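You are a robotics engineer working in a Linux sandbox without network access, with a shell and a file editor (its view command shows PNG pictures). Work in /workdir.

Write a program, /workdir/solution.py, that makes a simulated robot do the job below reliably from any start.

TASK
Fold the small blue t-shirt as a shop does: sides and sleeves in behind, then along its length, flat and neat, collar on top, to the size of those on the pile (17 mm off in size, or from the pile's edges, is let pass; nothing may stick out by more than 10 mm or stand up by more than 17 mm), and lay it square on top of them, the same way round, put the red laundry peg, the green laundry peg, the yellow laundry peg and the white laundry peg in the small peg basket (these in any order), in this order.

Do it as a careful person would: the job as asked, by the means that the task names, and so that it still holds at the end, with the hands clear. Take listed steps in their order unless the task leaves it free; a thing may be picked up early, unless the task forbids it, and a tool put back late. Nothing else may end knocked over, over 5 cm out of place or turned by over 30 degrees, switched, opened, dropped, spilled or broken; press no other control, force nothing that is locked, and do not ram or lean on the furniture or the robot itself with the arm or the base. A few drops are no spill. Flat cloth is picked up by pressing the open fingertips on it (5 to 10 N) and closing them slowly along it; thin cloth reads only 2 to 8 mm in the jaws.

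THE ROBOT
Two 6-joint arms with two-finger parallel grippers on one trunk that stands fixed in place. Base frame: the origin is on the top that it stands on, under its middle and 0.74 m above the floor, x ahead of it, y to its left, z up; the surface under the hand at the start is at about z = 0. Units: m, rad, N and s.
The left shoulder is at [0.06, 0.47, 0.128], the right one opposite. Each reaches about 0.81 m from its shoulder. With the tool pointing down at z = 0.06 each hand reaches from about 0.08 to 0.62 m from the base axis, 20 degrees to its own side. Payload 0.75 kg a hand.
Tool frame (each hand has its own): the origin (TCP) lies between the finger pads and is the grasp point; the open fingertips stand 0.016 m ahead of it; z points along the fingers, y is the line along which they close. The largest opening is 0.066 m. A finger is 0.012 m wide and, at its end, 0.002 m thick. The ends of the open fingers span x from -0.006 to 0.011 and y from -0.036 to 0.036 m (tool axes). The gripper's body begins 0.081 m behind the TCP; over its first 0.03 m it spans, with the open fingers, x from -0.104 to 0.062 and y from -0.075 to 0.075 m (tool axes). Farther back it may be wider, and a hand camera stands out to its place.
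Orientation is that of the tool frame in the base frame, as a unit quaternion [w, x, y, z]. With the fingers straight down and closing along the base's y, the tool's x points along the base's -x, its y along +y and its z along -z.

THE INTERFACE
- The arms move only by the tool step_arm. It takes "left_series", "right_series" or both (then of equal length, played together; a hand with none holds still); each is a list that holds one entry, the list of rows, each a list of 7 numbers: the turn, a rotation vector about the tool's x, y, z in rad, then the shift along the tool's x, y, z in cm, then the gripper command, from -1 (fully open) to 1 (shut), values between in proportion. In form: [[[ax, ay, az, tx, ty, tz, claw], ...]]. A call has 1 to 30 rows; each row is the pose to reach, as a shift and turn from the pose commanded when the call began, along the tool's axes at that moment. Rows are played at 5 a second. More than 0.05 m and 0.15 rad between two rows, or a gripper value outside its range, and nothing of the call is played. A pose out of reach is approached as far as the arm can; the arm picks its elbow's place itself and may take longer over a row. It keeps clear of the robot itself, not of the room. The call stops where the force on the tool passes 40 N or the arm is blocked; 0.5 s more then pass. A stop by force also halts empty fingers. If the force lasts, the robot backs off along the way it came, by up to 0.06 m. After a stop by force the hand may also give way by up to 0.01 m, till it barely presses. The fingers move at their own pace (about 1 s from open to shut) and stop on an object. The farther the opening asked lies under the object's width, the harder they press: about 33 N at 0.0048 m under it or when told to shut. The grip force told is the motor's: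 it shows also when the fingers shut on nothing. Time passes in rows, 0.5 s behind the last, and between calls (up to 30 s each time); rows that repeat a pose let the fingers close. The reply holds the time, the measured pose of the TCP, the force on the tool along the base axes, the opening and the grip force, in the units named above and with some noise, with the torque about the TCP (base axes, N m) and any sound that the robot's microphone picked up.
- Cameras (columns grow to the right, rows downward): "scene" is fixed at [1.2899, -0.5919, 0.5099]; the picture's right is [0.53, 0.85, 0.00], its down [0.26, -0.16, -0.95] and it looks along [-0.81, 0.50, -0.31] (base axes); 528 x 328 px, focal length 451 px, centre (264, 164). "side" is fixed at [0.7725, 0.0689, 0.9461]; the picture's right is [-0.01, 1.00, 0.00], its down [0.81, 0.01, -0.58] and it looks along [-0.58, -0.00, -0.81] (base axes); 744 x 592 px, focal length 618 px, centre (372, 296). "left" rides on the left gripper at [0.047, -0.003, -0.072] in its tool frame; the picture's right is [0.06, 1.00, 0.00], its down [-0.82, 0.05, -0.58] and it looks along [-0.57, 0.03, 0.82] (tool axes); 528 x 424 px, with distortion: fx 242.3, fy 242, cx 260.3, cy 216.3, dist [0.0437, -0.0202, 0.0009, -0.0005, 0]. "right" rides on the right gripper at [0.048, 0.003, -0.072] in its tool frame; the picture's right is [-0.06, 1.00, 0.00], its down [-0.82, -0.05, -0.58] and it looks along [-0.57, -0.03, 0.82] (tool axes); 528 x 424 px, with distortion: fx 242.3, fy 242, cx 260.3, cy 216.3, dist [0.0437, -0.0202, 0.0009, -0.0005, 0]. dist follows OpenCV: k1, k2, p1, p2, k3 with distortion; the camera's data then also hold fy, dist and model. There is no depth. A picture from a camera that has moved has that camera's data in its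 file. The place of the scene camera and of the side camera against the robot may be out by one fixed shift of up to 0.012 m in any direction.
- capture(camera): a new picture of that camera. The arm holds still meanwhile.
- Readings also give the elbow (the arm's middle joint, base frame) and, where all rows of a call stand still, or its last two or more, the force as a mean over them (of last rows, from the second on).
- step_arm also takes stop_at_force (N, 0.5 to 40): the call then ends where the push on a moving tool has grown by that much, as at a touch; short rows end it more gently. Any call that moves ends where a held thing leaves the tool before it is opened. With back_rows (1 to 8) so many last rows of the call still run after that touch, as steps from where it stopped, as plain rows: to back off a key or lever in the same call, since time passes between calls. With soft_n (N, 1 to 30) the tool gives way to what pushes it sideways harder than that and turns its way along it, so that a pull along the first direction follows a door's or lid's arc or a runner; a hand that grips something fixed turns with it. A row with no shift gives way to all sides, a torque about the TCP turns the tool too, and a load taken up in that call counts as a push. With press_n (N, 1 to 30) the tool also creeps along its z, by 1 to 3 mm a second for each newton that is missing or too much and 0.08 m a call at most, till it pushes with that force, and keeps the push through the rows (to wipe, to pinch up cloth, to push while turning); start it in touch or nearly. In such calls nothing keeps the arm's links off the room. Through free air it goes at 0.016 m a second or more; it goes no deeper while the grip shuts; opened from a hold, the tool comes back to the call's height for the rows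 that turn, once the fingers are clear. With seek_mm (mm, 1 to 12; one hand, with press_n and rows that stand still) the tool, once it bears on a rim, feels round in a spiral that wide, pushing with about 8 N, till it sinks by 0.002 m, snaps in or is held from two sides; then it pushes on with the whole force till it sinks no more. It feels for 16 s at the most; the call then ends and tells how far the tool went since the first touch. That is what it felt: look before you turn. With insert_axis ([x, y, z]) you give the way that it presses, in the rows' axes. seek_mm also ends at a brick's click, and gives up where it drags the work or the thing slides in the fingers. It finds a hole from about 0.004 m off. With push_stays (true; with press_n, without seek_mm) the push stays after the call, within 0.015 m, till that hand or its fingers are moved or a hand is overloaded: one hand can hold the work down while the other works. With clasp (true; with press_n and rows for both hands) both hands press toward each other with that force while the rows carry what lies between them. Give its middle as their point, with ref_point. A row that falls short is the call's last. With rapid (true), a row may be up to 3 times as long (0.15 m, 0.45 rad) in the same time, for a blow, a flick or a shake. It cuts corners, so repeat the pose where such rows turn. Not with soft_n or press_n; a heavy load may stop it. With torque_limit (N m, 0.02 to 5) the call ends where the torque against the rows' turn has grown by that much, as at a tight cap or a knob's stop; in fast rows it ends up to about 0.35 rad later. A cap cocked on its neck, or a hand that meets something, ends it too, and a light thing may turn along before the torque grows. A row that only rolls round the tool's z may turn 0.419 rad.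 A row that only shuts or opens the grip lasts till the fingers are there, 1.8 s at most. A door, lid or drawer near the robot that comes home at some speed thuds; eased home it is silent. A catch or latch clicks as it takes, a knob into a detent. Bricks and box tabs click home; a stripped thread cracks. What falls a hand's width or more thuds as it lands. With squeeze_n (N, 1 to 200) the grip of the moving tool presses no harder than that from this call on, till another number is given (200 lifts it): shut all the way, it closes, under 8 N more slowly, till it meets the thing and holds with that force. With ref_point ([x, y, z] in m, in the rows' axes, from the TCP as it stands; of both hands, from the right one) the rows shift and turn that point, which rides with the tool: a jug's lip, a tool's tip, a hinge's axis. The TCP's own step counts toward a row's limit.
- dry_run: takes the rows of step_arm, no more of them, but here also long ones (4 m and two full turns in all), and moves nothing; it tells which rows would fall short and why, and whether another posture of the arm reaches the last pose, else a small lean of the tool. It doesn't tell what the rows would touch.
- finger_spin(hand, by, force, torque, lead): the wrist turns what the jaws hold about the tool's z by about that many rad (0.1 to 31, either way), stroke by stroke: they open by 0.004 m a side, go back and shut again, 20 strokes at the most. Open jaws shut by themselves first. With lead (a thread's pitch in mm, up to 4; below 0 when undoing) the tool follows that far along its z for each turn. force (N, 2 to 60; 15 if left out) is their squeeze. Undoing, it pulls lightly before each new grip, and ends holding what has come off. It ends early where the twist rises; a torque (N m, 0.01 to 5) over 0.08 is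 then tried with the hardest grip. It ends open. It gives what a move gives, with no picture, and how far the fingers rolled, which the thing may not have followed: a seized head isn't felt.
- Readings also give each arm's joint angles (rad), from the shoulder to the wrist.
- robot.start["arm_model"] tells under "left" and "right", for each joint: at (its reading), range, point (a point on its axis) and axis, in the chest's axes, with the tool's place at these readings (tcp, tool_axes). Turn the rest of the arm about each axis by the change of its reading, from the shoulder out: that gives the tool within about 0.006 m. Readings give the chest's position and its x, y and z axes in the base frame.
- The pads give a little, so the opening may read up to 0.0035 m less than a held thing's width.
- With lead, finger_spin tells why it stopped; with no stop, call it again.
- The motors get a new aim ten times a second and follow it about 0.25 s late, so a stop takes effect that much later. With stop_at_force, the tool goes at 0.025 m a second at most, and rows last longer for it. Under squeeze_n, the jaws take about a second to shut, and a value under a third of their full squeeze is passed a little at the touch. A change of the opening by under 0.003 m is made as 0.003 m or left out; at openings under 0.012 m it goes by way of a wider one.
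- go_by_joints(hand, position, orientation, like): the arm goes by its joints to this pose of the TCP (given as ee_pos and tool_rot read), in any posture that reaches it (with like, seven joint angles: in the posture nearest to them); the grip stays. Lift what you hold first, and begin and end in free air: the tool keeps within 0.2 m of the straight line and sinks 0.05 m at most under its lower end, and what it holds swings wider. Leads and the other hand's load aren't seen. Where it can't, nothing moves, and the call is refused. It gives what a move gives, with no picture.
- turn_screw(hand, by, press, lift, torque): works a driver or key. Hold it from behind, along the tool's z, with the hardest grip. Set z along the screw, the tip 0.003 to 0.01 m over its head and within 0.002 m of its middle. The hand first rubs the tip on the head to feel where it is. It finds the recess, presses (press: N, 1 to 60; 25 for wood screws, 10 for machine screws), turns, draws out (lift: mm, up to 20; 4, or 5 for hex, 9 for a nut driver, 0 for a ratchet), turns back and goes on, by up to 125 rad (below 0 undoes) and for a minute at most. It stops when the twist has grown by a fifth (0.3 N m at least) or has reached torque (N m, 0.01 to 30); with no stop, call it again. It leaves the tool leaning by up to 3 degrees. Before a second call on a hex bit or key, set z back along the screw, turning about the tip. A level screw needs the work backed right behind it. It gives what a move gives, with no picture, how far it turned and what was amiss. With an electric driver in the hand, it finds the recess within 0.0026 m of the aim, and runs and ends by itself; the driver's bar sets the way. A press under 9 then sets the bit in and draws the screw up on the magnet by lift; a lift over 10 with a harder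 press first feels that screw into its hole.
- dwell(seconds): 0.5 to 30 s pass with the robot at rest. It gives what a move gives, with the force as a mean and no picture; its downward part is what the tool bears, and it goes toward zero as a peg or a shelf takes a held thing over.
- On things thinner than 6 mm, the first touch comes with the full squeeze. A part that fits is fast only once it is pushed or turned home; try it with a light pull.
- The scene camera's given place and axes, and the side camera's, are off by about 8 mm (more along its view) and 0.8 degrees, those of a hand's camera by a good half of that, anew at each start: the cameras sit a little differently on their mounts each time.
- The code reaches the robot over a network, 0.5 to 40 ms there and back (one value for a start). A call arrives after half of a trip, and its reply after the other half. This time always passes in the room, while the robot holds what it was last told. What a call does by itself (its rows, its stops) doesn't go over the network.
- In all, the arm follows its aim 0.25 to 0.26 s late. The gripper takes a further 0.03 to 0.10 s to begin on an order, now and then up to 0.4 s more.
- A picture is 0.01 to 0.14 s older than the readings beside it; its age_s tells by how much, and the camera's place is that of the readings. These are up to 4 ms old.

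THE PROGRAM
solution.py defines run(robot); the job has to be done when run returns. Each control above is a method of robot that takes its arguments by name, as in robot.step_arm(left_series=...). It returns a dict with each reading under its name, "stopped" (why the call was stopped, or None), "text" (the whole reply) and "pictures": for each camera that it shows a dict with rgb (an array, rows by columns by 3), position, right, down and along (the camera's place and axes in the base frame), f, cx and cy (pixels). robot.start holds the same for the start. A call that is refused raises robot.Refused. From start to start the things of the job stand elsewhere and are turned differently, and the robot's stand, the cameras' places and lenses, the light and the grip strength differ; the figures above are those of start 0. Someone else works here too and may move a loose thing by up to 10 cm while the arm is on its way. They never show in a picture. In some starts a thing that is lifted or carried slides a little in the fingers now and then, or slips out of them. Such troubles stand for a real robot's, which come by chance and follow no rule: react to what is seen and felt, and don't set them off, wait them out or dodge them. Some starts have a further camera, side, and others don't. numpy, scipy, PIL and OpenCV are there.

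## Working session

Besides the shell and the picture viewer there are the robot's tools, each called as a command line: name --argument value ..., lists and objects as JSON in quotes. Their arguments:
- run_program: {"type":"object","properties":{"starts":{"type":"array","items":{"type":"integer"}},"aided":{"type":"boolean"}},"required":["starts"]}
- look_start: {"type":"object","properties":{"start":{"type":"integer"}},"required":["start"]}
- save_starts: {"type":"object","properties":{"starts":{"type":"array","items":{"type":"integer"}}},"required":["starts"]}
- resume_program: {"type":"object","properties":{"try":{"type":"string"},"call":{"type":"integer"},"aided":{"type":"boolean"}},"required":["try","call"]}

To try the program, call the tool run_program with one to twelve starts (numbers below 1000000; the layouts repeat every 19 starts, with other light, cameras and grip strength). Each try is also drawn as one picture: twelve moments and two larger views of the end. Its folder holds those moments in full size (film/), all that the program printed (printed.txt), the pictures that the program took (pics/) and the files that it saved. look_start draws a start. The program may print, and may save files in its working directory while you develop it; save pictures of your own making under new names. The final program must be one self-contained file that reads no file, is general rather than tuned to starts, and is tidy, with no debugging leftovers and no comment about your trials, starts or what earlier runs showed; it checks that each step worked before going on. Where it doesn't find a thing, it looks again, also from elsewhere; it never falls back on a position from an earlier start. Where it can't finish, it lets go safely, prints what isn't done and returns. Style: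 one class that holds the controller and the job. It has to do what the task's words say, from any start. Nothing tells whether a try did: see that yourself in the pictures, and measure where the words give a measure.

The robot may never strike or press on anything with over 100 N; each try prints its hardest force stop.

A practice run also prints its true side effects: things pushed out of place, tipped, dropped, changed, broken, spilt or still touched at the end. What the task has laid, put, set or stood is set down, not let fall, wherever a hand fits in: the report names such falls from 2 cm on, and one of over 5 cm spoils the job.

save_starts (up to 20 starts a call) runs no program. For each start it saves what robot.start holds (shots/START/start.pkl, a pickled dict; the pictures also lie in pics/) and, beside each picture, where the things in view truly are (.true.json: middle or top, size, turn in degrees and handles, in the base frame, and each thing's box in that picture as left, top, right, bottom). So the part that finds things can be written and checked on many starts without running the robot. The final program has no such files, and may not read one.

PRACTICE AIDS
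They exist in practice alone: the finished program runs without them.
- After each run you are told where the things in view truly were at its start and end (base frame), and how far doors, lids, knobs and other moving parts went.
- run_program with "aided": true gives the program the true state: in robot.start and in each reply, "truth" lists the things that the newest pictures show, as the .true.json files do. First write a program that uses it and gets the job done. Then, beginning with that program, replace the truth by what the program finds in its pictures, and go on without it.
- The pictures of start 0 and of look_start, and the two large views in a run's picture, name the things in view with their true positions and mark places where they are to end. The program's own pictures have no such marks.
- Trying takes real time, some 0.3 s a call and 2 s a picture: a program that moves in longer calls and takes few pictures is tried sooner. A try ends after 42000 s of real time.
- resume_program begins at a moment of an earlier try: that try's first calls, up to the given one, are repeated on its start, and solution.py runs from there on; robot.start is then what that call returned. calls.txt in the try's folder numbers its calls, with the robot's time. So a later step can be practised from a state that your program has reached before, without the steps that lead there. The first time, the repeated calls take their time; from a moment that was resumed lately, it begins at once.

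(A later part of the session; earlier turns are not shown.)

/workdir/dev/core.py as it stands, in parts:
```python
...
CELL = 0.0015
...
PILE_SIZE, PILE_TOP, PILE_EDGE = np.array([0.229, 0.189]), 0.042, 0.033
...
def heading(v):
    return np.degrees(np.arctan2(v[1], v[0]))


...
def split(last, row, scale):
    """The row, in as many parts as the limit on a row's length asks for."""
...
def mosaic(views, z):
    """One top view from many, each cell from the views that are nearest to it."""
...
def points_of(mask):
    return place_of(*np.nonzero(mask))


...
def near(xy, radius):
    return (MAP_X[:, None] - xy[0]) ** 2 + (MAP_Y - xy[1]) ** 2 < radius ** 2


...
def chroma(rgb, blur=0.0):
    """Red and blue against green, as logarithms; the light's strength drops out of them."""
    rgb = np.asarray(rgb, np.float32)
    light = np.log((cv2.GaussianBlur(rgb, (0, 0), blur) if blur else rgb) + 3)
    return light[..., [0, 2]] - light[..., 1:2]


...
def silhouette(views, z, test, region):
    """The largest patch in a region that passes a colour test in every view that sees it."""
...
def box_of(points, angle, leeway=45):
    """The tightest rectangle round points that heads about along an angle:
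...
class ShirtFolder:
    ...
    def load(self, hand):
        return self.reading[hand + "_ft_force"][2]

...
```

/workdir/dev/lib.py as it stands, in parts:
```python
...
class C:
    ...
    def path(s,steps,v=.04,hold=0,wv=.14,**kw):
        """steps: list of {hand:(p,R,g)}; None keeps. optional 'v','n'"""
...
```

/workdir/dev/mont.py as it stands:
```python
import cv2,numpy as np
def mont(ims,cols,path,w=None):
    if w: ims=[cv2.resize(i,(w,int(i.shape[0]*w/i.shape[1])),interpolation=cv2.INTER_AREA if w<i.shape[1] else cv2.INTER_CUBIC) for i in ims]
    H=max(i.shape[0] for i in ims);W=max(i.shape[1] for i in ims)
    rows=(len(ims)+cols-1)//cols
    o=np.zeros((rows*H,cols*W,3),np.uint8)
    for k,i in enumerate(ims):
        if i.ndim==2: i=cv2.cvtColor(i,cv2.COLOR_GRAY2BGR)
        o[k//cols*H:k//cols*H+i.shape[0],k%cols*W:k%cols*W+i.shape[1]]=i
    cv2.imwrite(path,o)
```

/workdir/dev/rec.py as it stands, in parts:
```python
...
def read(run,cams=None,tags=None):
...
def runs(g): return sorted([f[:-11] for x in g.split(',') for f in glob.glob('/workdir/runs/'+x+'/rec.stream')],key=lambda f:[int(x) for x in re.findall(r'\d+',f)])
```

```bash
cd /workdir && cat dev/parts/b_vis.py
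```

```text
# ------------------------------------------------------------------ cameras

def project(view, points):
    """Pixel coordinates of points; those behind or far beside the camera land outside."""
    c = (points - view["position"].astype(np.float32)) @ view["axes"].astype(np.float32)
    x, y = (c[..., i] / np.maximum(c[..., 2], 1e-3) for i in (0, 1))
    k1, k2, p1, p2, k3 = map(float, view["dist"])
    r2 = np.minimum(x * x + y * y, 2.5)
    gain = 1 + r2 * (k1 + r2 * (k2 + r2 * k3))
    u = x * gain + 2 * p1 * x * y + p2 * (r2 + 2 * x * x)
    v = y * gain + p1 * (r2 + 2 * y * y) + 2 * p2 * x * y
    return np.stack([view["cx"] - 0.5 + view["f"] * u, view["cy"] - 0.5 + view["fy"] * v], -1).astype(np.float32)


def grid(xs, ys, z):
    x, y = np.meshgrid(xs.astype(np.float32), ys.astype(np.float32), indexing="ij")
    return np.stack([x, y, np.full_like(x, z)], -1)


def top_view(view, z=0.0, xs=MAP_X, ys=MAP_Y):
    """A picture laid on the plane at height z, and the cells of it that the fingers leave clear."""
    uv = project(view, grid(xs, ys, z))
    return cv2.remap(view["rgb"], uv, None, cv2.INTER_LINEAR), cv2.remap(view["clear"], uv, None, cv2.INTER_LINEAR) > 250


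def mosaic(views, z):
    """One top view from many, each cell from the views that are nearest to it."""
    points, total, weight = grid(MAP_X, MAP_Y, z), 0.0, 1e-12
    for view in views:
        picture, seen = top_view(view, z)
        ray = view["position"].astype(np.float32) - points
        w = seen * (0.4 * ray[..., 2] / (ray ** 2).sum(-1)) ** 6
        total, weight = total + w[..., None] * picture, weight + w
    return np.where(weight[..., None] > 1e-9, total / weight[..., None], WOOD).astype(np.uint8)


def place_of(rows, cols):
    """Table coordinates of cells of the top view."""
    return np.stack([MAP_X[0] + CELL * np.asarray(rows), MAP_Y[0] + CELL * np.asarray(cols)], -1)


def points_of(mask):
    return place_of(*np.nonzero(mask))


def value_at(image, xy):
    cells = (np.asarray(xy) - (MAP_X[0], MAP_Y[0])) / CELL
    return ndimage.map_coordinates(image, np.moveaxis(cells, -1, 0), order=1, mode="nearest")


def disc(radius):
    n = 2 * max(int(round(radius / CELL)), 1) + 1
    return cv2.getStructuringElement(cv2.MORPH_ELLIPSE, (n, n))


def grown(mask, radius):
    """A mask widened by a radius, or narrowed by a negative one."""
    return (cv2.dilate if radius > 0 else cv2.erode)(mask.astype(np.uint8), disc(abs(radius))) > 0


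def largest(mask):
    count, labels, stats, _ = cv2.connectedComponentsWithStats(mask.astype(np.uint8))
    return labels == 1 + np.argmax(stats[1:, cv2.CC_STAT_AREA]) if count > 1 else mask


def near(xy, radius):
    return (MAP_X[:, None] - xy[0]) ** 2 + (MAP_Y - xy[1]) ** 2 < radius ** 2


# ------------------------------------------------------------------- colour

def chroma(rgb, blur=0.0):
    """Red and blue against green, as logarithms; the light's strength drops out of them."""
    rgb = np.asarray(rgb, np.float32)
    light = np.log((cv2.GaussianBlur(rgb, (0, 0), blur) if blur else rgb) + 3)
    return light[..., [0, 2]] - light[..., 1:2]


def is_wood(rgb):
    return (np.linalg.norm(chroma(rgb, 1.5) - chroma(WOOD), axis=-1) < 0.13) & (rgb[..., 0] > 35)


def is_blue(rgb):
    """The blue shirt, with the red of its print."""
    red, blue = np.moveaxis(chroma(rgb, 1.0), -1, 0)
    return (red < 0) & grown(grown((red < -0.15) & (blue > -0.2), -0.003), 0.009) | grown(grown((red > 0.65) & (blue > -0.15), -0.003), 0.006)


def is_yellow(rgb):
    red, blue = np.moveaxis(chroma(rgb, 1.0), -1, 0)
    return grown(grown((red + blue < -0.35) & (red > -0.1) & (rgb[..., 0] > 110), -0.004), 0.004)


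def is_cloth(rgb):
    return is_blue(rgb) | is_yellow(rgb)


def texture(rgb):
    """A picture's fine pattern, with even contrast."""
    light = np.log(rgb.astype(np.float32) + 8)
    fine = cv2.GaussianBlur(light, (0, 0), 0.7) - cv2.GaussianBlur(light, (0, 0), 4)
    return fine / np.sqrt(cv2.GaussianBlur((fine * fine).sum(-1), (0, 0), 4) + 1e-4)[..., None]


def table_pixels(view):
    picture, seen = top_view(view, 0, np.arange(0.08, 0.46, 0.006), np.arange(-0.5, 0.6, 0.006))
    return picture[seen].astype(np.float32)


def colour_cast(views):
    """The gains that give the table, the commonest colour in one camera's views, its own colour."""
    pixels = np.vstack([table_pixels(view) for view in views])
    tints = chroma(pixels)
    common = np.median(tints, 0)
    for radius in (0.3, 0.2, 0.1, 0.1):
        close = np.linalg.norm(tints - common, axis=1) < radius
        common = np.median(tints[close], 0)
    return WOOD / np.median(pixels[close], 0)


def balanced(view, gains):
    """The view with colour cast and exposure evened out."""
    pixels = table_pixels(view) * gains
    wood = pixels[np.linalg.norm(chroma(pixels) - chroma(WOOD), axis=1) < 0.12]
    exposure = WOOD[1] / np.median(wood[:, 1]) if len(wood) > 100 else 1
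    return dict(view, rgb=np.clip(view["rgb"] * gains * exposure, 0, 255).astype(np.uint8))


def clear_of_fingers(views):
    """The part of a hand camera's picture that the open fingers do not hide."""
    light = np.percentile([view["rgb"].max(2) for view in views], 70, axis=0)
    fingers = cv2.morphologyEx((light < 0.62 * np.percentile(light, 75)).astype(np.uint8), cv2.MORPH_OPEN, np.ones((3, 3)))
    return 255 * (cv2.dilate(fingers, np.ones((9, 9))) == 0).astype(np.uint8)


# -------------------------------------------------------------- calibration

def table_features(view):
    """Keypoints of a view's top view: where they seem to lie, their descriptors,
    and whether they are on bare table."""
    picture, seen = top_view(view)
    bare = grown(is_wood(picture), -0.012)
    grey = cv2.cvtColor(picture, cv2.COLOR_RGB2GRAY)
    sift = cv2.SIFT_create(contrastThreshold=0.008, edgeThreshold=12)
    found = {(round(k.pt[0]), round(k.pt[1])): k for k in sift.detect(grey, grown(seen, -0.009).astype(np.uint8)) if k.size > 2.5}
    best = sorted(found.values(), key=lambda k: -k.response)[:900]
    keys, marks = sift.compute(grey, [cv2.KeyPoint(*k.pt, k.size, 0, k.response, k.octave) for k in best])
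    if marks is None:
        return np.zeros((0, 2)), np.zeros((0, 128)), np.zeros(0, bool)
    cols, rows = np.array([k.pt for k in keys]).T - 0.25
    marks = np.sqrt(marks / np.maximum(marks.sum(1, keepdims=True), 1))
    return place_of(rows, cols), marks, bare[rows.astype(int), cols.astype(int)]


def match_views(views, gate):
    """Spots seen in two views: (view, view, on bare table) and the two camera-frame rays."""
    features = [table_features(v) for v in views]
    rays = [(np.c_[xy, np.zeros(len(xy))] - v["position"]) @ v["axes"] for v, (xy, *_) in zip(views, features)]
    pairs, seen = [], []
    for i, (xy_i, marks_i, bare) in enumerate(features):
        for j, (xy_j, marks_j, _) in enumerate(features[:i]):
            if min(len(xy_i), len(xy_j)) < 5:
                continue
            alike = marks_i @ marks_j.T * (np.linalg.norm(xy_i[:, None] - xy_j, axis=2) < gate)
            a, b = np.arange(len(xy_i)), alike.argmax(1)
            second, first = np.sort(alike, 1)[:, -2:].T
            good = (alike.argmax(0)[b] == a) & (first > 0.88) & (1 - first < 0.6 * (1 - second))
            spread = {tuple(np.floor(xy_i[k] / 0.025)): k for k in a[good][np.argsort(first[good])]}
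            if len(spread) >= 4:
                pairs += [(i, j, bare[k]) for k in spread.values()]
                seen += [(unit(rays[i][k]), unit(rays[j][b[k]])) for k in spread.values()]
    return np.array(pairs), np.array(seen)


def fit_arms(views, pairs, rays, start, scales):
    """Joint offsets and camera mount errors (12 numbers an arm) that make the views agree."""
    prior = np.tile([0.025, 0.025, 0.025, 0.07, 0.04, 0.05] + [0.004] * 3 + [0.007] * 3, 2)
    own = {h: [i for i, v in enumerate(views) if v["hand"] == h] for h in HANDS}
    q = np.array([v["joints"] for v in views])
    lens = np.array([v["lens"] for v in views])
    mount = np.array([v["mount"] for v in views])
    i, j, bare = pairs.T

    def sight_lines(x):
        centre, axes = np.zeros((len(views), 3)), np.zeros((len(views), 3, 3))
        for h, e in zip(HANDS, x.reshape(2, 12)):
            p, rot = pose_of(h, q[own[h]] + e[:6])
            centre[own[h]] = p + rot.apply(lens[own[h]] + e[6:9])
            axes[own[h]] = (rot * Rot.from_rotvec(e[9:])).as_matrix() @ mount[own[h]]
        a, b = np.einsum("nij,nj->ni", axes[i], rays[:, 0]), np.einsum("nij,nj->ni", axes[j], rays[:, 1])
        return centre[i], a, centre[j], b

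    def misfit(x, flat):
        ca, a, cb, b = sight_lines(x)
        base = ca - cb
        lever = np.sqrt((np.cross(a, base) ** 2 + np.cross(b, base) ** 2).sum(1) + 1e-12)
        skew = (np.cross(a, b) * base).sum(1) / lever
        on_table = ca - a * ca[:, 2:] / a[:, 2:] - cb
        slip = on_table / np.linalg.norm(on_table, axis=1, keepdims=True) - b
        return np.r_[skew / 0.003, slip[flat, :2].ravel() / 0.005]

    x = start.copy()
    for scale in scales:
        ca, a, cb, b = sight_lines(x)
        gap = np.linalg.norm(ca - a * ca[:, 2:] / a[:, 2:] - cb + b * cb[:, 2:] / b[:, 2:], axis=1)
        flat = np.flatnonzero((gap < 0.002 * scale) & (bare > 0))
        r = misfit(x, flat)
        jac = np.stack([(misfit(x + 1e-6 * e, flat) - r) / 1e-6 for e in np.eye(24)], 1)
        w = 0.1 / (1 + (r / scale) ** 2)
        x -= np.linalg.solve(jac.T @ (jac * w[:, None]) + np.diag(prior ** -2), jac.T @ (w * r) + x / prior ** 2)
    return x, float(np.median(np.abs(misfit(x, flat)[:len(pairs)])))


# ----------------------------------------------------------- finding things

def front_edge(picture):
    """The x at which the table ends."""
    table = largest(grown(is_wood(picture), -0.003))[:, abs(MAP_Y) < 0.3]
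    return float(np.median(MAP_X[len(MAP_X) - 1 - np.argmax(table[::-1], 0)])) + 0.003


def silhouette(views, z, test, region):
    """The largest patch in a region that passes a colour test in every view that sees it."""
    mask, known = region.copy(), False
    for view in views:
        picture, seen = top_view(view, z)
        mask &= ndimage.binary_fill_holes(test(picture) & seen) | ~seen
        known = known | seen
    return ndimage.binary_fill_holes(largest(grown(grown(mask & known, 0.004), -0.004)))


def area(mask):
    return mask.sum() * CELL ** 2


def narrowed(low, high):
    """The shirt's outline with what lies beyond two lines along it folded in."""
    corners = np.vstack([SHIRT, SHIRT[:1]])
    edge = np.vstack([np.linspace(a, b, 2 + int(np.linalg.norm(b - a) / 0.002))[:-1] for a, b in zip(corners, corners[1:])])
    kept = edge[(edge[:, 1] >= low) & (edge[:, 1] <= high)]
    corners = np.vstack([kept, kept[:1]])
    along = np.r_[0, np.cumsum(np.linalg.norm(np.diff(corners, axis=0), axis=1))]
    return np.stack([np.interp(np.arange(0, along[-1], 0.008), along, corners[:, i]) for i in (0, 1)], 1)


OUTLINE, HALF_FOLDED = narrowed(-1, 1), narrowed(-0.098, 1)
BODY, OPEN_SIDE = abs(OUTLINE[:, 1]) < 0.159, HALF_FOLDED[:, 1] > -0.06
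# The pairs of corners that the shirt can be spread by, each with the edge that joins them.
HOLDS = [(SHIRT[[0, -1]], OUTLINE[:, 0] < 0.002),
         (SHIRT[[0, 3]], (OUTLINE[:, 1] > 0.157) & (OUTLINE[:, 0] < 0.336)),
         (SHIRT[[-1, -4]], (OUTLINE[:, 1] < -0.157) & (OUTLINE[:, 0] < 0.336))]


def fit_outline(mask, outline, firm, front_edge, mirrors=(1,)):
    """The frame in which most of an outline, above all its firm part, lies on a mask's edge, and
    how far each of its points misses that edge (NaN beyond the table, where cloth hangs down)."""
    step, half, middle = 3 * CELL, 66, np.array([SHIRT_LENGTH / 2, 0])
    coarse = cv2.blur(np.where(MAP_X[:, None] > front_edge, 0.5, mask).astype(np.float32), (3, 3))[::3, ::3]
    found = []
    for mirror in mirrors:
        for angle in range(0, 360, 5):
            shape = np.zeros((2 * half + 1, 2 * half + 1), np.float32)
            corners = on(frame_of((0, 0), angle, mirror), *(outline - middle).T) / step + half
            cv2.fillPoly(shape, [np.round(16 * corners[:, ::-1]).astype(np.int32)], 1, shift=4)
            inner, outer = shape - cv2.erode(shape, disc(3 * CELL)), cv2.dilate(shape, disc(3 * CELL)) - shape
            kernel = inner / inner.sum() - outer / outer.sum() + 0.3 * shape / shape.sum()
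            _, score, _, (col, row) = cv2.minMaxLoc(cv2.filter2D(coarse, -1, kernel, borderType=cv2.BORDER_CONSTANT))
            found.append((score, *place_of(3 * row, 3 * col), angle, mirror))
    *pose, mirror = max(found)[1:]
    distance = CELL * (ndimage.distance_transform_edt(~mask) - ndimage.distance_transform_edt(mask))

    def misses(pose):
        return value_at(distance, on(frame_of(pose[:2], pose[2], mirror), *(outline - middle).T))

    pose = np.array(pose)
    on_table = on(frame_of(pose[:2], pose[2], mirror), *(outline - middle).T)[:, 0] < front_edge - 0.005
    for scale in (0.012, 0.008, 0.005, 0.004, 0.004, 0.004):
        miss = misses(pose)
        slope = np.stack([(misses(pose + d) - misses(pose - d)) / (2 * d.sum()) for d in np.diag([0.002, 0.002, 0.5])], 1)
        weight = on_table * np.where(firm, 1, 0.3) / (1 + (miss / scale) ** 2)
        pose -= np.linalg.lstsq(slope * weight[:, None], miss * weight, rcond=None)[0]
    frame = frame_of(pose[:2], pose[2], mirror)
    frame[2] = on(frame, *-middle)
    return frame, np.where(on_table, misses(pose), np.nan)


def agreement(misses, part=True, tolerance=0.009):
    """The share of a part of a fitted outline that lies on the cloth's edge."""
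    chosen = misses[part & ~np.isnan(misses)]
    return float(np.mean(abs(chosen) < tolerance)) if len(chosen) else 0.0


def half_folded(mask, front_edge):
    """The frame of a shirt that lies flat with its near side folded over, or None."""
    frame, misses = fit_outline(mask, HALF_FOLDED, OPEN_SIDE, front_edge, (1, -1))
    fold = misses[(HALF_FOLDED[:, 1] < -0.09) & (abs(HALF_FOLDED[:, 0] - 0.19) < 0.17)]
    flat = agreement(misses, OPEN_SIDE, 0.012) > 0.78 and frame[1][0] > 0.8
    return frame if flat and abs(fold).max() < 0.022 and np.ptp(fold) < 0.028 else None


def edge_toward(points, start, way, band=0.004):
    """Where the cloth ends on the line from a point along a direction."""
    s, t = local(frame_of(start, heading(way)), points).T
    if not (abs(t) < band).any():
        raise Hitch("the cloth is not where it was expected")
    return start + unit(way) * s[abs(t) < band].max()


def tip_toward(points, way):
    """The cloth's farthest tip in a direction, and the way it points."""
    tip = points[np.argsort(points @ way)[-12:]].mean(0)
    return tip, unit(tip - points[np.linalg.norm(points - tip, axis=1) < 0.045].mean(0))


def free_corners(frame, misses, points):
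    """The holds whose two corners are seen lying free: their marks, tips and the ways these point.
    Cloth that has been stretched lies askew, so the corners may be well off the fitted outline."""
    middle = on(frame, SHIRT_LENGTH / 2, 0)
    for marks, edge in HOLDS:
        places, sleeved = on(frame, *marks.T), marks[1, 0] > 0
        close = [points[np.linalg.norm(points - place, axis=1) < 0.11] for place in places]
        telling = np.linalg.norm(OUTLINE - marks[1], axis=1) < 0.11 if sleeved else edge
        if min(map(len, close)) < 150 or agreement(misses, telling, 0.02) < 0.75 or agreement(misses, edge, 0.04) < 0.7:
            continue
        tips, sides = np.array([tip_toward(c, unit(place - middle)) for c, place in zip(close, places)]).transpose(1, 0, 2)
        bluntness = max((np.linalg.norm(points - tip, axis=1) < 0.045).sum() for tip in tips) * CELL ** 2 / (np.pi * 0.045 ** 2)
        length = np.linalg.norm(tips[0] - tips[1]) / np.linalg.norm(marks[0] - marks[1])
        if np.linalg.norm(tips - places, axis=1).max() < 0.09 and bluntness < 0.42 and 0.88 < length < 1.08:
            yield marks, tips, sides


def box_of(points, angle, leeway=45):
    """The tightest rectangle round points that heads about along an angle:
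    a frame at its middle, and its length and width."""
    def limits(turn):
        return np.percentile(local(frame_of((0, 0), turn), points[::3]), [1, 99], axis=0)

    angle = min(angle + np.arange(-leeway, leeway + 0.1, 0.5), key=lambda turn: np.prod(np.diff(limits(turn), axis=0)))
    frame = frame_of((0, 0), angle)
    low, high = np.percentile(local(frame, points), [0.05, 99.95], axis=0)
    return frame_of(on(frame, *(low + high) / 2), angle), high - low + CELL


def print_on(views, mask, z):
    """The places inside a mask that show the red and orange of a shirt's print."""
    picture = mosaic(views, z)
    return points_of((chroma(picture, 1.0)[..., 0] > 0.2) & (picture[..., 0] > 120) & ~is_wood(picture) & grown(mask, -0.008))


def relief(views, middle, floor):
    """Heights of the top view's cells round a spot, found by where the views agree."""
    rows, cols = (np.flatnonzero(abs(axis - c) < 0.16) for axis, c in zip((MAP_X, MAP_Y), middle))
    levels, misfits = floor + np.arange(-0.003, 0.06, 0.0015), []
    for z in levels:
        pictures, seen = zip(*(top_view(view, z, MAP_X[rows], MAP_Y[cols]) for view in views))
        grain, seen = np.array([texture(p) for p in pictures]), np.array([grown(s, -0.008) for s in seen])[..., None]
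        count = seen.sum(0)
        scatter = ((grain - (grain * seen).sum(0) / np.maximum(count, 1)) ** 2 * seen).sum(0) / np.maximum(count - 1, 1)
        misfits.append(cv2.GaussianBlur(np.where(count[..., 0] > 1, scatter.sum(-1), 1), (0, 0), 4))
    heights = np.full((len(MAP_X), len(MAP_Y)), np.nan)
    best = levels[cv2.medianBlur(np.argmin(misfits, 0).astype(np.uint8), 9)]
    sure = (np.min(misfits, 0) < 0.45) & (best - ndimage.minimum_filter(best, 7) < 0.008)
    heights[np.ix_(rows, cols)] = np.where(sure, best, np.nan)
    return heights


def measure_packet(views, mask, floor, angle):
    """Measure the folded shirt in a mask, which heads about along an angle."""
    points = points_of(mask)
    frame, size = box_of(points, angle)
    sticks_out = 0
    for out, half in ((frame[0], size[1] / 2), (frame[1], size[0] / 2), (-frame[1], size[0] / 2)):
        edge = [edge_toward(points, frame[2] + f * half * rotated(out, 90), out) @ out for f in np.linspace(-0.6, 0.6, 13)]
        sticks_out = max(sticks_out, (points @ out).max() - np.median(edge))
    heights = np.where(grown(mask, -0.012), relief(views, frame[2], floor), np.nan)
    printed = local(frame, print_on(views, mask, floor + 0.025))
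    return Packet(frame, size, heights, sticks_out, len(printed) > 200 and printed[:, 0].mean() > 0)


def faults_of(packet, pile=None):
    """What is amiss with a folded shirt, and with the way it lies on a pile; empty if nothing is."""
    off = 0 if pile is None else abs(local(pile, corners(packet.frame, packet.size)) - corners(frame_of((0, 0), 0), PILE_SIZE)).max()
    checks = {"it is not of the pile's size": (abs(packet.size - PILE_SIZE) > MOST_OFF).any(),
              "something sticks out": packet.sticks_out > MOST_OUT,
              "something stands up": np.nanmax(packet.heights) - np.nanmedian(packet.heights) > MOST_UP,
              "its front is not on top": not packet.print_up,
              "it is not square on the pile": off > MOST_OFF}
    return ", ".join(fault for fault, found in checks.items() if found)


def find_peg(picture, colour, region, ground=WOOD):
    """Middle and heading of the bar of a peg's colour that stands out best in a region, or None."""
    tint, own = chroma(picture, 0.7) - chroma(ground), np.array(PEG_COLOURS[colour]) - chroma(ground)
    share = tint @ own / (own @ own)
    alike = np.clip(2 * share - 0.4, 0, 1) * (np.linalg.norm(tint - share[..., None] * own, axis=-1) < 0.06 + 0.3 * share * np.linalg.norm(own))
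    alike *= picture.max(-1) > (135 if colour == "white" else 50)
    coarse, best = cv2.blur(alike.astype(np.float32), (2, 2))[::2, ::2], (0.22, None)
    offsets = 2 * CELL * np.stack(np.mgrid[-20:21, -20:21], -1)
    for angle in range(0, 180, 10):
        s, t = np.moveaxis(abs(local(frame_of((0, 0), angle), offsets)), -1, 0)
        bar = (s < PEG_LENGTH / 2) & (t < PEG_WIDTH / 2)
        around = (s < PEG_LENGTH / 2 + 0.018) & (t < 0.03) & ((s > PEG_LENGTH / 2 + 0.006) | (t > 0.015))
        score = cv2.filter2D(coarse, -1, (bar / bar.sum() - 2.5 * around / around.sum()).astype(np.float32))
        _, top, _, (col, row) = cv2.minMaxLoc(score * region[::2, ::2])
        if top > best[0]:
            best = top, frame_of(place_of(2 * row, 2 * col), angle)
    if best[1] is None:
        return None
    points = points_of(alike > 0.4)
    points = points[(abs(local(best[1], points)) < (PEG_LENGTH / 2 + 0.012, 0.017)).all(1)]
    axis = np.linalg.eigh(np.cov(points.T))[1][:, 1]
    along = (points - points.mean(0)) @ axis
    return points.mean(0) + axis * np.percentile(along, [1, 99]).mean(), heading(axis)


def find_basket(picture, region):
    """The middle of the wicker basket's rim in a top view at the rim's height, or None."""
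    red, blue = np.moveaxis(chroma(picture, 1.5) - chroma(WOOD), -1, 0)
    wicker = np.clip(-blue / 0.2, 0, 1) * (abs(red) < 0.2) * ~grown(is_yellow(picture) & (picture[..., 0] > 190), 0.01)
    radius = np.hypot(*np.mgrid[-28:29, -28:29]) * 3 * CELL
    inner, outer = (radius > 0.06) & (radius < BASKET_RADIUS), (radius > BASKET_RADIUS + 0.005) & (radius < 0.12)
    score = cv2.filter2D(wicker[::3, ::3].astype(np.float32), -1, inner / inner.sum() - outer / outer.sum())
    _, top, _, (col, row) = cv2.minMaxLoc(score * region[::3, ::3])
    if top < 0.4:
        return None
    middle, rays, radii = place_of(3 * row, 3 * col), direction(np.arange(0, 360, 5)), np.arange(0.07, 0.116, 0.001)
    for _ in range(2):
        profile = value_at(wicker, middle + radii[:, None, None] * rays)
        rim = radii[np.argmin(ndimage.gaussian_filter1d(profile, 2, axis=0, order=1), 0)]
        good = abs(rim - np.median(rim)) < 0.01
        middle = middle + np.linalg.lstsq(np.c_[rays, np.ones(len(rays))][good], rim[good], rcond=None)[0][:2]
    return middle
```

View /workdir/dev/a.png

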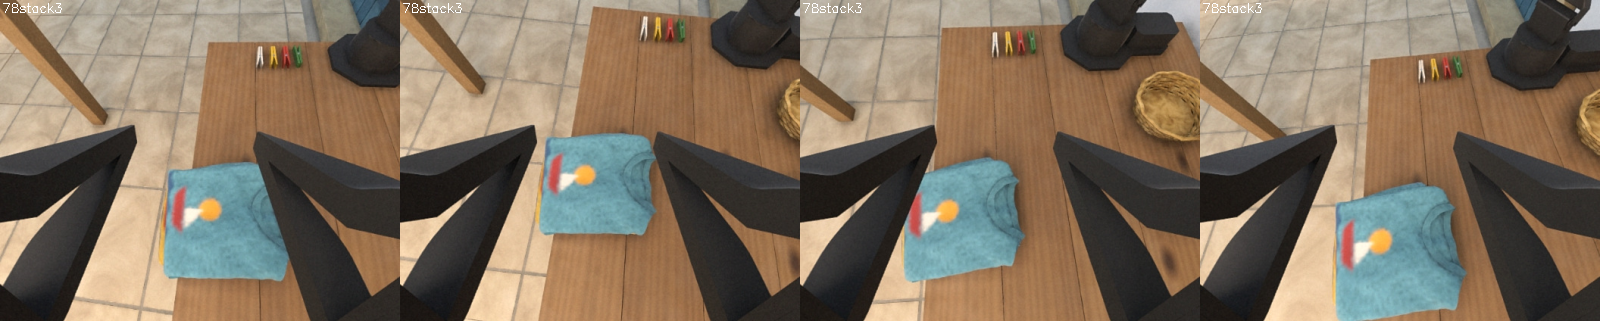

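```bash
cd /workdir && ls runs | tail -5; ls runs/027_start78; grep -v '^#[0-9]* step' runs/027_start78/log.txt | tail -60 | cut -c1-260; cat dev/w.py
```

```text
025_start83
025_start84
025_start85
026_start78
027_start78
calls.txt
film
film.png
log.txt
pics
printed.txt
rec.stream
solution.py
state.pkl
#1 go_b t 359.6 r0    
#2 go_b t 360.3 r0    
>> calibrate1 t=360.3 real=1 #2 ()
>> see_packet1 t=395.6 real=52 #39 ([180,0])
CORNERS packet1 [[292,-93,16],[286,95,29],[98,91,31],[83,-64,27]] top 0.039
<< see_packet1 Pframe[178,-1]@-0.0 [226,189] heights[23,28,33,34,36] out6 True
>> fetch_pile1 t=423.6 real=71 #49 (Pframe[178,-1]@-0.0 [226,189] heights[23,28,33,34,36] out6 True)
>> locate_pile1 t=423.6 real=71 #49 ()
<< pile frame[305,541]@-28.5 ('[307,543,31]', -30.0)
>> push_pile1 t=429.5 real=75 #54 (frame[437,235]@0.0 [0,-1000])
>> locate_pile2 t=437.7 real=83 #58 ()
<< pile frame[293,385]@3.0 ('[297,388,31]', 3.0)
>> push_pile2 t=441.3 real=87 #63 (frame[437,235]@0.0 [0,-1000])
>> locate_pile3 t=451.2 real=96 #68 ()
<< pile frame[302,240]@2.5 ('[307,244,31]', 3.0)
>> push_pile3 t=456.7 real=100 #74 (frame[437,235]@0.0 [1000,0])
>> locate_pile4 t=464.7 real=108 #78 ()
<< pile frame[443,245]@2.0 ('[449,249,31]', 2.0)
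>> push_pile4 t=469.1 real=112 #83 (frame[433,-1]@0.0 [0,-1000])
>> locate_pile5 t=479.0 real=122 #88 ()
<< pile frame[443,91]@2.0 ('[450,96,31]', 3.0)
>> push_pile5 t=484.6 real=126 #94 (frame[433,-1]@0.0 [0,-1000])
>> locate_pile6 t=493.3 real=134 #99 ()
<< pile frame[443,5]@1.5 ('[451,12,31]', 3.0)
#106 SNAP fetch_pile1 c[196,7,14] top0.039 open0.27 oc[[114,-34,4],[123,49,10],[173,77,9],[158,64,21]] n[0.086,-0.001,0.002]
>> see_packet2 t=498.7 real=142 #106 ([178,-1])
CORNERS packet2 [[292,-93,16],[286,95,29],[98,91,31],[83,-64,27]] top 0.039
<< see_packet2 Pframe[178,-1]@-0.0 [226,189] heights[23,27,33,34,38] out6 True
>> lay_on_pile1 t=505.1 real=149 #116 (Pframe[178,-1]@-0.0 [226,189] heights[23,27,33,34,38] out6 True)
#140 SNAP lay_on_pile1 c[445,8,54] top0.079 open0.29 oc[[367,-60,48],[351,20,52],[394,58,51],[398,42,69]] n[0.339,-0.001,0.048]
>> see_packet3 t=523.1 real=315 #140 ([443,5] 0.042)
ONPILE stack3 [[104,-88],[82,102],[-91,90],[-79,-117]] neck [-113,-7] top 0.079 yellow [0.451, 0.012, 0.031] 93.0 cream ('[-11,-4]', 0.0)
<< see_packet3 Pframe[430,2]@5.5 [223,200] heights[58,64,74,76,78] out4 True
# w.py size run-glob tag:cam[:f|z<radius>],.. [cols] : crops of recorded pictures around the shirt
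import sys;sys.path.insert(0,'/workdir/dev')
from v import *
import pickle,re,rec as REC
size=int(sys.argv[1]); tags=sys.argv[3].split(','); ims=[]
runs=REC.runs(sys.argv[2])
for f in runs:
    rec=REC.read(f,('side','img'),[t.split(':')[0] for t in tags])
    for t in tags:
        tag,*m=t.split(':'); cam='side'; r=[r for r in rec if r['tag']==tag and r['cam']==cam]
        if not r: ims.append(np.zeros((size,size,3),np.uint8)); continue
        p=r[-1]['pic']; T=r[-1]['truth'].get('small blue t-shirt'); c=np.array(T['centre'] if T else [.29,0,0.])
        rad=float(m[0][1:]) if m and m[0][0]=='z' else .27
        if m and m[0]=='p': c=np.array((r[-1]['truth'].get('folded yellow t-shirt') or {'centre':[.3,.42,.04]})['centre']); rad=.18
        if m and m[0]=='f': i=cv2.resize(p['rgb'],(size,size*p['rgb'].shape[0]//p['rgb'].shape[1]),interpolation=cv2.INTER_AREA)
        else:
            if cam=='img':
                if not m: c=np.array([.29,0]); rad=.3
                u=np.array([(c[1]+.66)/.0015,(c[0]+.2)/.0015]); rr=rad/.0015
            else: u=project(p,c); rr=rad*p['f']/np.linalg.norm(c-p['position'])
            k=size/(2*rr); src=cv2.GaussianBlur(p['rgb'],(0,0),.35/k) if k<.8 else p['rgb']
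            i=cv2.warpAffine(src,np.array([[k,0,size/2-k*u[0]],[0,k,size/2-k*u[1]]]),(size,size),flags=cv2.INTER_CUBIC)
        i=i[:,:,::-1].copy(); cv2.putText(i,f[14:].replace('start','')+' '+tag,(3,14),0,.45,(0,0,255),1); ims.append(i)
mont(ims,int(sys.argv[4]) if len(sys.argv)>4 else len(tags),'/workdir/dev/a.png')
```

```bash
cd /workdir && sed -n '/>> lay_on_pile1/,/SNAP lay_on_pile1/p' runs/027_start78/log.txt | cut -c1-200; python - <<'E'
import json,glob,numpy as np
for f in sorted(glob.glob('shots/*/pics/*scene*.true.json')+glob.glob('shots/*/*scene*.true.json'))[:19]:
    T={t['name']:t for t in json.load(open(f)) if 'name' in t} if isinstance(json.load(open(f)),list) else None
    if T is None: print(f,list(json.load(open(f)).keys())); break
    y,c=T.get('folded yellow t-shirt'),T.get('folded cream t-shirt')
    if y and c: print(f.split('/')[1],y['centre'],y['yaw'],np.round(1000*(np.array(c['centre'])-y['centre'])),c['yaw']-y['yaw'])
E
```

```text
>> lay_on_pile1 t=505.1 real=149 #116 (Pframe[178,-1]@-0.0 [226,189] heights[23,27,33,34,38] out6 True)
#117 step t 507.9 r2   rapid | l [252,123,104] e[-3,-3,2] F[7.7,-9.9,0.0] w65.7 | r [258,-127,101] e[3,0,-1] F[2.2,1.6,4.9] w66.1 
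#119 step t 509.2 r1    | l [253,95,48] e[-2,2,2] F[-4.2,7.9,2.0] w65.7 | r [257,-95,45] e[1,0,-1] F[-5.3,-8.0,2.3] w66.1 
#121 step t 510.1 r2    | l [257,92,18] e[2,-1,2] F[2.1,2.8,15.5] w65.7 | r [254,-93,18] e[-2,2,2] F[0.6,-3.7,14.8] w66.1 
#123 step t 512.5 r28    | l [255,68,15] e[0,-1,-7] F[-1.5,1.7,-6.8] w3.6 | r [254,-70,17] e[-1,0,-5] F[-1.0,-1.0,-8.2] w5.0 
#125 step t 514.0 r21    | l [277,69,86] e[-229,-7,19] F[-1.1,0.6,-9.0] w3.6 | r [274,-71,90] e[-235,-8,23] F[-1.2,0.3,-7.4] w5.0 
#127 step t 515.8 r17    | l [355,71,113] e[-151,-6,46] F[-8.3,7.6,-2.1] w3.6 | r [352,-68,115] e[-157,-5,48] F[-9.6,-8.1,-1.0] w5.0 
#129 step t 517.3 r27    | l [428,73,99] e[-77,-3,32] F[-12.1,9.0,-3.2] w3.6 | r [425,-66,102] e[-84,-3,35] F[-12.7,-8.1,-2.0] w5.0 
#131 step t 518.9 r21    | l [493,76,69] e[-12,-1,2] F[-15.8,9.5,-2.0] w3.6 | r [491,-64,71] e[-18,-1,4] F[-15.6,-10.3,-2.2] w5.0 
#133 step t 519.8 r10    | l [507,77,61] e[2,0,-6] F[-17.7,9.1,-2.3] w3.6 | r [505,-64,62] e[-4,0,-5] F[-17.4,-9.7,-2.4] w5.0 
#136 step t 522.0 r22    | l [517,101,51] e[-1,-1,-12] F[17.7,-11.3,-2.1] w63.7 | r [524,-87,53] e[1,0,-10] F[16.9,10.1,-2.4] w63.7 
#138 step t 523.1 r5    | l [519,119,139] e[1,-3,-14] F[-2.3,1.4,-6.9] w63.7 | r [526,-106,144] e[3,1,-9] F[-1.0,-0.7,-5.7] w63.7 
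#140 SNAP lay_on_pile1 c[445,8,54] top0.079 open0.29 oc[[367,-60,48],[351,20,52],[394,58,51],[398,42,69]] n[0.339,-0.001,0.048]
shots/0/pics/000_scene.true.json ['time_s', 'things']
```

```bash
cd /workdir && python dev/w.py 300 027_start78 packet2:z.2,T2:z.2,T3:z.2,T4:z.2,T5:z.2,T6:z.2,T7:z.2,T8:z.2,T9:z.2,T10:z.2,T11:z.2,T12:z.2,T13:z.2,T14:z.2,stack3:z.2 5
```

```text
(no output)
```

View /workdir/dev/a.png

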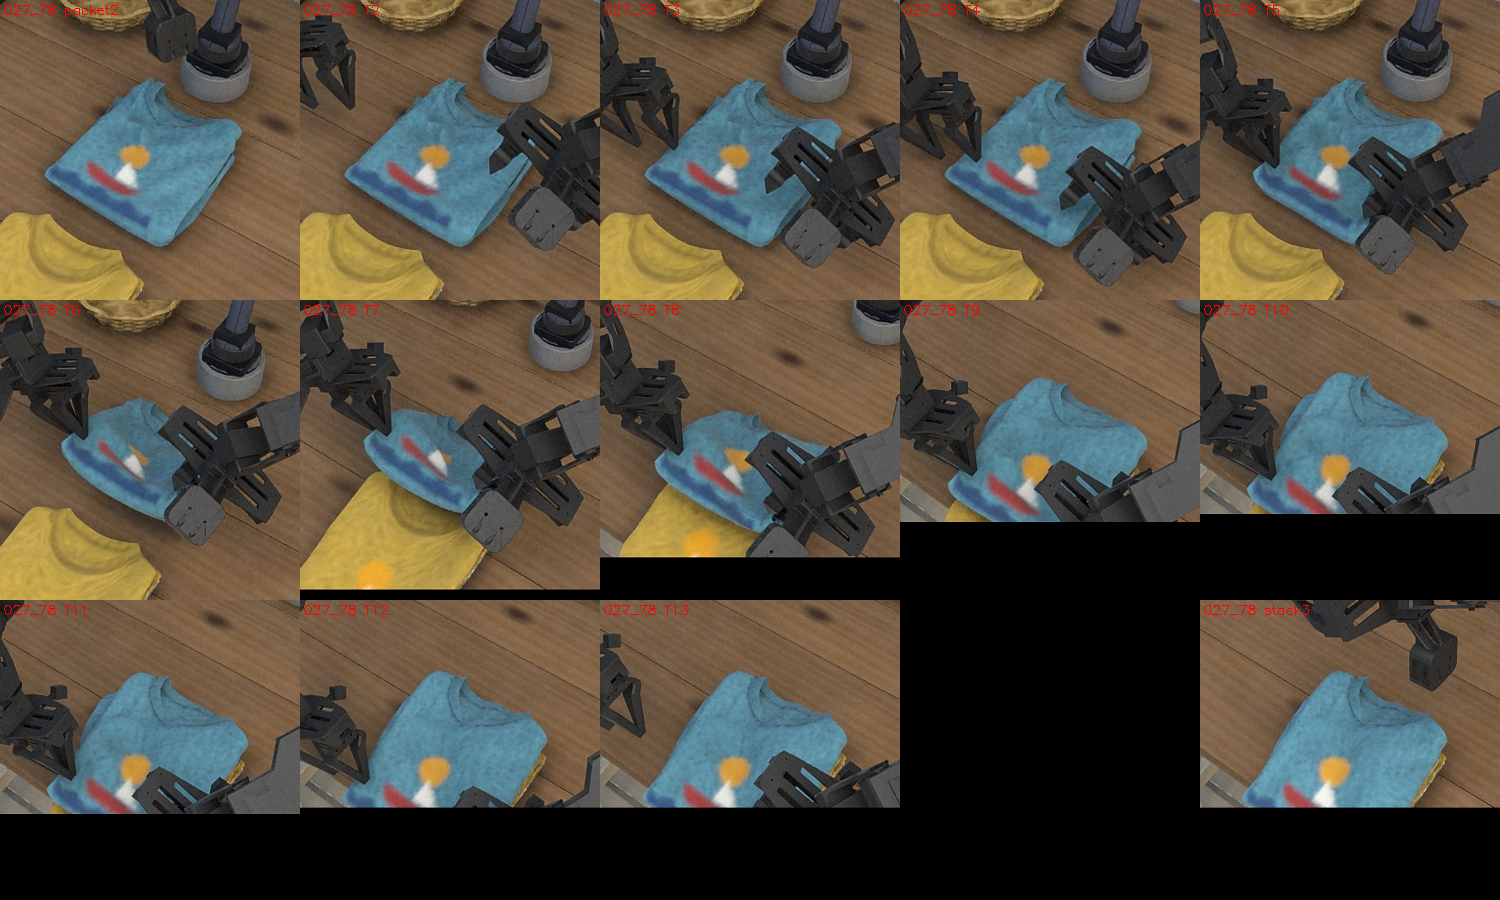

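```bash
cd /workdir && python - <<'E'
import json,glob,numpy as np
for k in range(19):
  for f in sorted(glob.glob(f'shots/{k}/pics/*.true.json')):
    T={t['name']:t for t in json.load(open(f))['things']}
    y,c=T.get('folded yellow t-shirt'),T.get('folded cream t-shirt')
    if y and c: print(k,y['centre'],y['yaw'],np.round(1000*(np.array(c['centre'])-y['centre'])),c['yaw']-y['yaw']); break
E
sed -n '230,236p;348,354p' runs/027_start78/calls.txt | cut -c1-150; grep -h 'ONPILE\|CORNERS' runs/026_start78/log.txt
```

```text
0 [0.314, 0.522, 0.031] 93.0 [-11.  -6. -21.] -2.0
1 [0.317, 0.43, 0.031] 91.0 [-10.  -4. -21.] -2.0
2 [0.307, 0.543, 0.031] 60.0 [ -9.  -3. -21.] -3.0
3 [0.359, 0.476, 0.031] 100.0 [-11. -12. -21.] -3.0
5 [0.303, 0.367, 0.031] 90.0 [-10.  -3. -21.] -3.0
7 [0.337, 0.403, 0.031] 89.0 [-10.  -2. -21.] -3.0
8 [0.299, 0.395, 0.031] 87.0 [-10.   0. -21.] -3.0
15 [0.297, 0.403, 0.031] 86.0 [-10.   1. -21.] -3.0
16 [0.307, 0.403, 0.031] 75.0 [-10.   0. -21.] -3.0
18 [0.264, 0.312, 0.031] 79.0 [-10.   2. -21.] -3.0
230 356.4 s capture
231 357.8 s step_arm
232 357.8 s capture
233 357.8 s capture
234 358.8 s capture
235 359.6 s go_by_joints
236 360.3 s go_by_joints
348 505.1 s step_arm
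349 505.1 s capture
350 505.2 s capture
351 507.9 s step_arm
352 507.9 s capture
353 509.2 s step_arm
354 509.2 s capture
CORNERS packet1 [[292,-93,16],[286,95,29],[98,91,31],[83,-64,27]] top 0.039
CORNERS packet2 [[292,-93,16],[286,95,29],[98,91,31],[83,-64,27]] top 0.039
ONPILE stack3 [[103,-83],[89,96],[-102,84],[-82,-113]] neck [-113,-9] top 0.08 yellow [0.445, 0.015, 0.031] 92.0 cream ('[-11,-5]', 0.0)
ONPILE stack4 [[103,-83],[89,96],[-101,85],[-82,-113]] neck [-112,-8] top 0.079 yellow [0.445, 0.015, 0.031] 92.0 cream ('[-11,-5]', 0.0)
ONPILE stack5 [[103,-83],[89,97],[-94,92],[-82,-114]] neck [-112,-9] top 0.075 yellow [0.445, 0.015, 0.031] 92.0 cream ('[-11,-5]', 0.0)
ONPILE stack6 [[104,-83],[89,97],[-94,92],[-82,-114]] neck [-112,-9] top 0.072 yellow [0.445, 0.015, 0.031] 92.0 cream ('[-11,-5]', 0.0)
ONPILE stack7 [[89,97],[-94,93],[-78,-121],[102,-84]] neck [-113,-10] top 0.073 yellow [0.304, 0.533, 0.031] 59.0 cream ('[-4,-8]', 1.0)
```

```bash
cd /workdir && cat dev/rec.py; cat dev/t34.py; cat > dev/t35.py <<'E'
import sys;sys.path.insert(0,'/workdir/dev')
from core import *
from v import mont
import rec as REC
f=REC.runs(sys.argv[1])[0]; R=REC.read(f,('view',))
ims=[]
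for ns in eval(sys.argv[2]):
    rs=[r for r in R if ns[0]<=r['n']<=ns[1]]; views=[r['pic'] for r in rs]; y=rs[-1]['truth']['folded yellow t-shirt']; c=np.array(y['centre'][:2])
    mask=silhouette(views,PILE_EDGE,is_yellow,near(c,.3)); fr,size=box_of(points_of(mask),y['yaw']-90)
    print(len(views),np.round(1000*(fr[2]-c)),heading(fr[0])-(y['yaw']-90),np.round(size*1000))
    pic=mosaic(views,PILE_EDGE); i,j=int((c[0]+.2)/CELL),int((c[1]+.66)/CELL)
    cs,_=cv2.findContours(mask.astype(np.uint8),0,1); p2=pic.copy(); cv2.drawContours(p2,cs,-1,(255,0,0),1)
    for p in (pic,p2): ims.append(cv2.resize(p[i-100:i+100,j-100:j+100,::-1],(400,400),interpolation=cv2.INTER_CUBIC))
    print(np.round(chroma(pic[i-84:i-64:2,j+50]),2).tolist(), np.round(chroma(pic[i-30,j+50]),2))
mont(ims,4,'/workdir/dev/a.png')
E
python dev/t35.py 027_start78 "[(50,54),(64,68),(84,88),(100,105)]"
```

```text
import pickle,glob,re,zlib,cv2,numpy as np
def read(run,cams=None,tags=None):
    out=[]
    for name in sorted(glob.glob(run+'/rec.stream*')):
        with open(name,'rb') as f:
            while 1:
                try: r=pickle.load(f)
                except Exception: break
                if (cams is None or r['cam'] in cams) and (tags is None or r['tag'] in tags):
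                    p=r.get('pic')
                    if p is not None and p['rgb'].ndim<3:
                        p['rgb']=cv2.imdecode(p['rgb'],1)[:,:,::-1].copy()
                        if 'clear' in p: p['clear']=cv2.imdecode(p['clear'],0)
                    if isinstance(r.get('mask'),bytes): r['mask']=np.frombuffer(zlib.decompress(r['mask']),np.uint8)
                    out.append(r)
    return out
def runs(g): return sorted([f[:-11] for x in g.split(',') for f in glob.glob('/workdir/runs/'+x+'/rec.stream')],key=lambda f:[int(x) for x in re.findall(r'\d+',f)])
from off import *
import rec as REC,re
for run in REC.runs(sys.argv[1]):
    cur=None; G={}; T={}
    for r in REC.read(run,('mark','view')):
        if r['cam']=='mark': cur=r['tag']
        elif cur and cur!='end': G.setdefault(cur,[]).append(r['pic'])
    log=open(run+'/log.txt').read()
    for t,V in G.items():
        if len(V)<4: continue
        floor=.042*t.startswith('stack'); m=silhouette(V,floor+.015,is_blue,MAP_X[:,None]+0*MAP_Y>0); t0=time.time(); p=measure_packet(V,m,floor,0)
        top=re.search(t+r' .*top (\S+)',log)
        print(run[-2:],t,(p.size*1000).round(),'out%.0f'%(1000*p.sticks_out),p.print_up,(1000*np.nanpercentile(p.heights,[50,99,100])).round(),'known %.2f'%(np.isfinite(p.heights).sum()/grown(m,-.012).sum()),top and top.group(1),faults_of(p))
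print(time.time()-t0)
2 [-3. -3.] 0.9999999999999964 [214. 182.]
[[0.30000001192092896, -0.3799999952316284], [0.3100000023841858, -0.3700000047683716], [0.3100000023841858, -0.38999998569488525], [0.28999999165534973, -0.3799999952316284], [0.28999999165534973, -0.38999998569488525], [0.3100000023841858, -0.3799999952316284], [0.3199999928474426, -0.3700000047683716], [0.3199999928474426, -0.4000000059604645], [0.3199999928474426, -0.4000000059604645], [0.3199999928474426, -0.38999998569488525]] [ 0.25 -0.84]Traceback (most recent call last):
  File "/workdir/dev/t35.py", line 8, in <module>
    rs=[r for r in R if ns[0]<=r['n']<=ns[1]]; views=[r['pic'] for r in rs]; y=rs[-1]['truth']['folded yellow t-shirt']; c=np.array(y['centre'][:2])
                                                                               ~~^^^^
IndexError: list index out of range
```

View /workdir/dev/a.png

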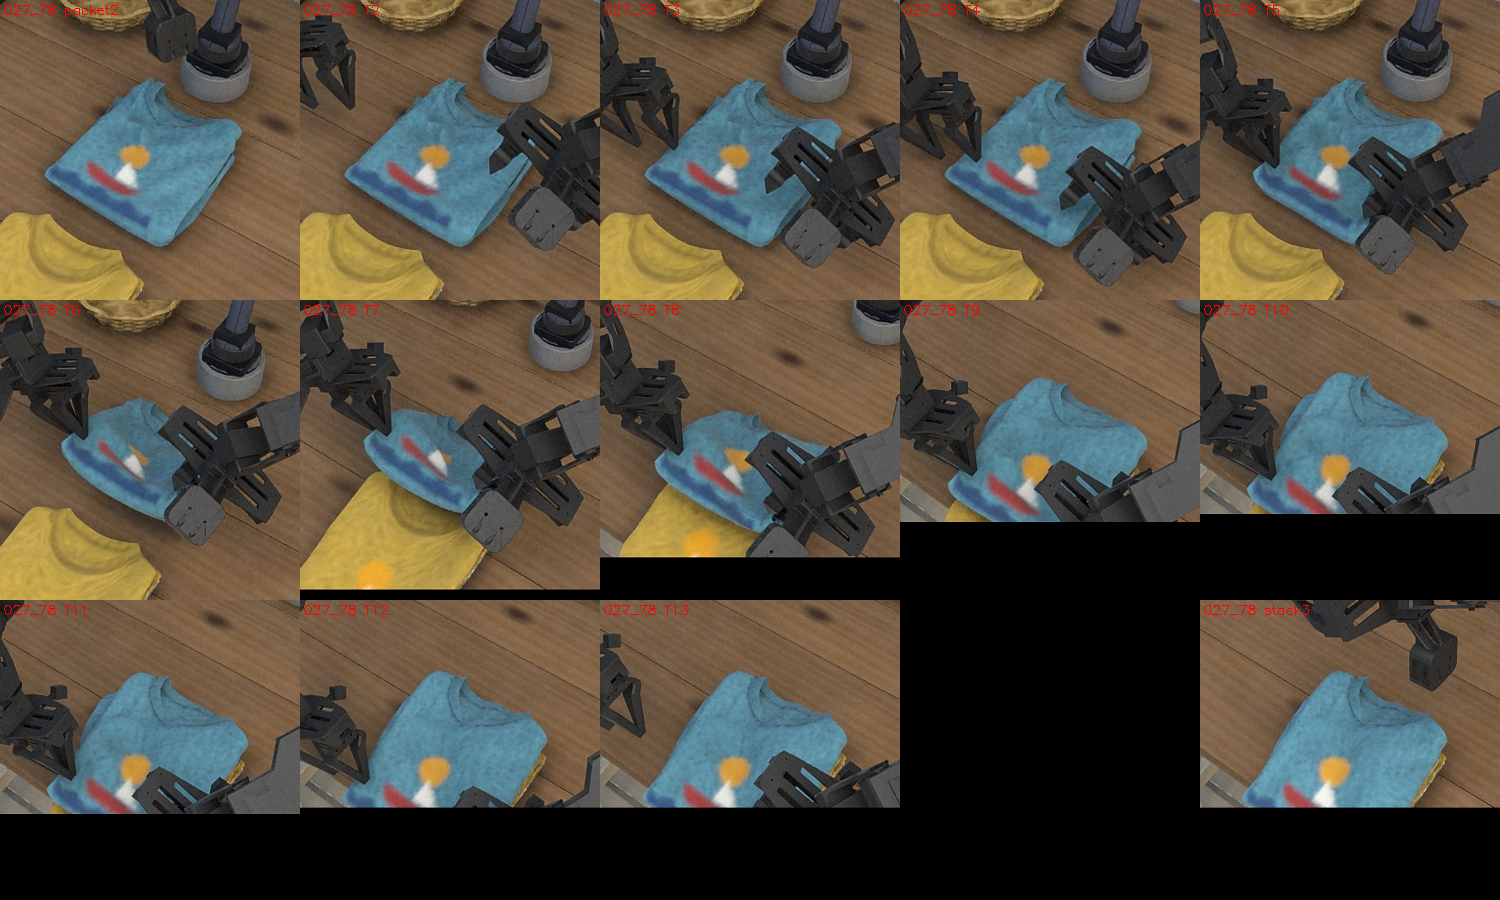

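```bash
cd /workdir && sed -i 's/^    print(np.round(chroma.*$//' dev/t35.py && python dev/t35.py 027_start78 "[(50,54),(58,63),(78,83),(99,105)]"
```

```text
2 [-3. -3.] 0.9999999999999964 [214. 182.]
2 [-4. -2.] 1.0 [216. 181.]
2 [-6. -4.] 1.0000000000000004 [216. 181.]
2 [-8. -7.] -1.4999999999999998 [215. 182.]
```

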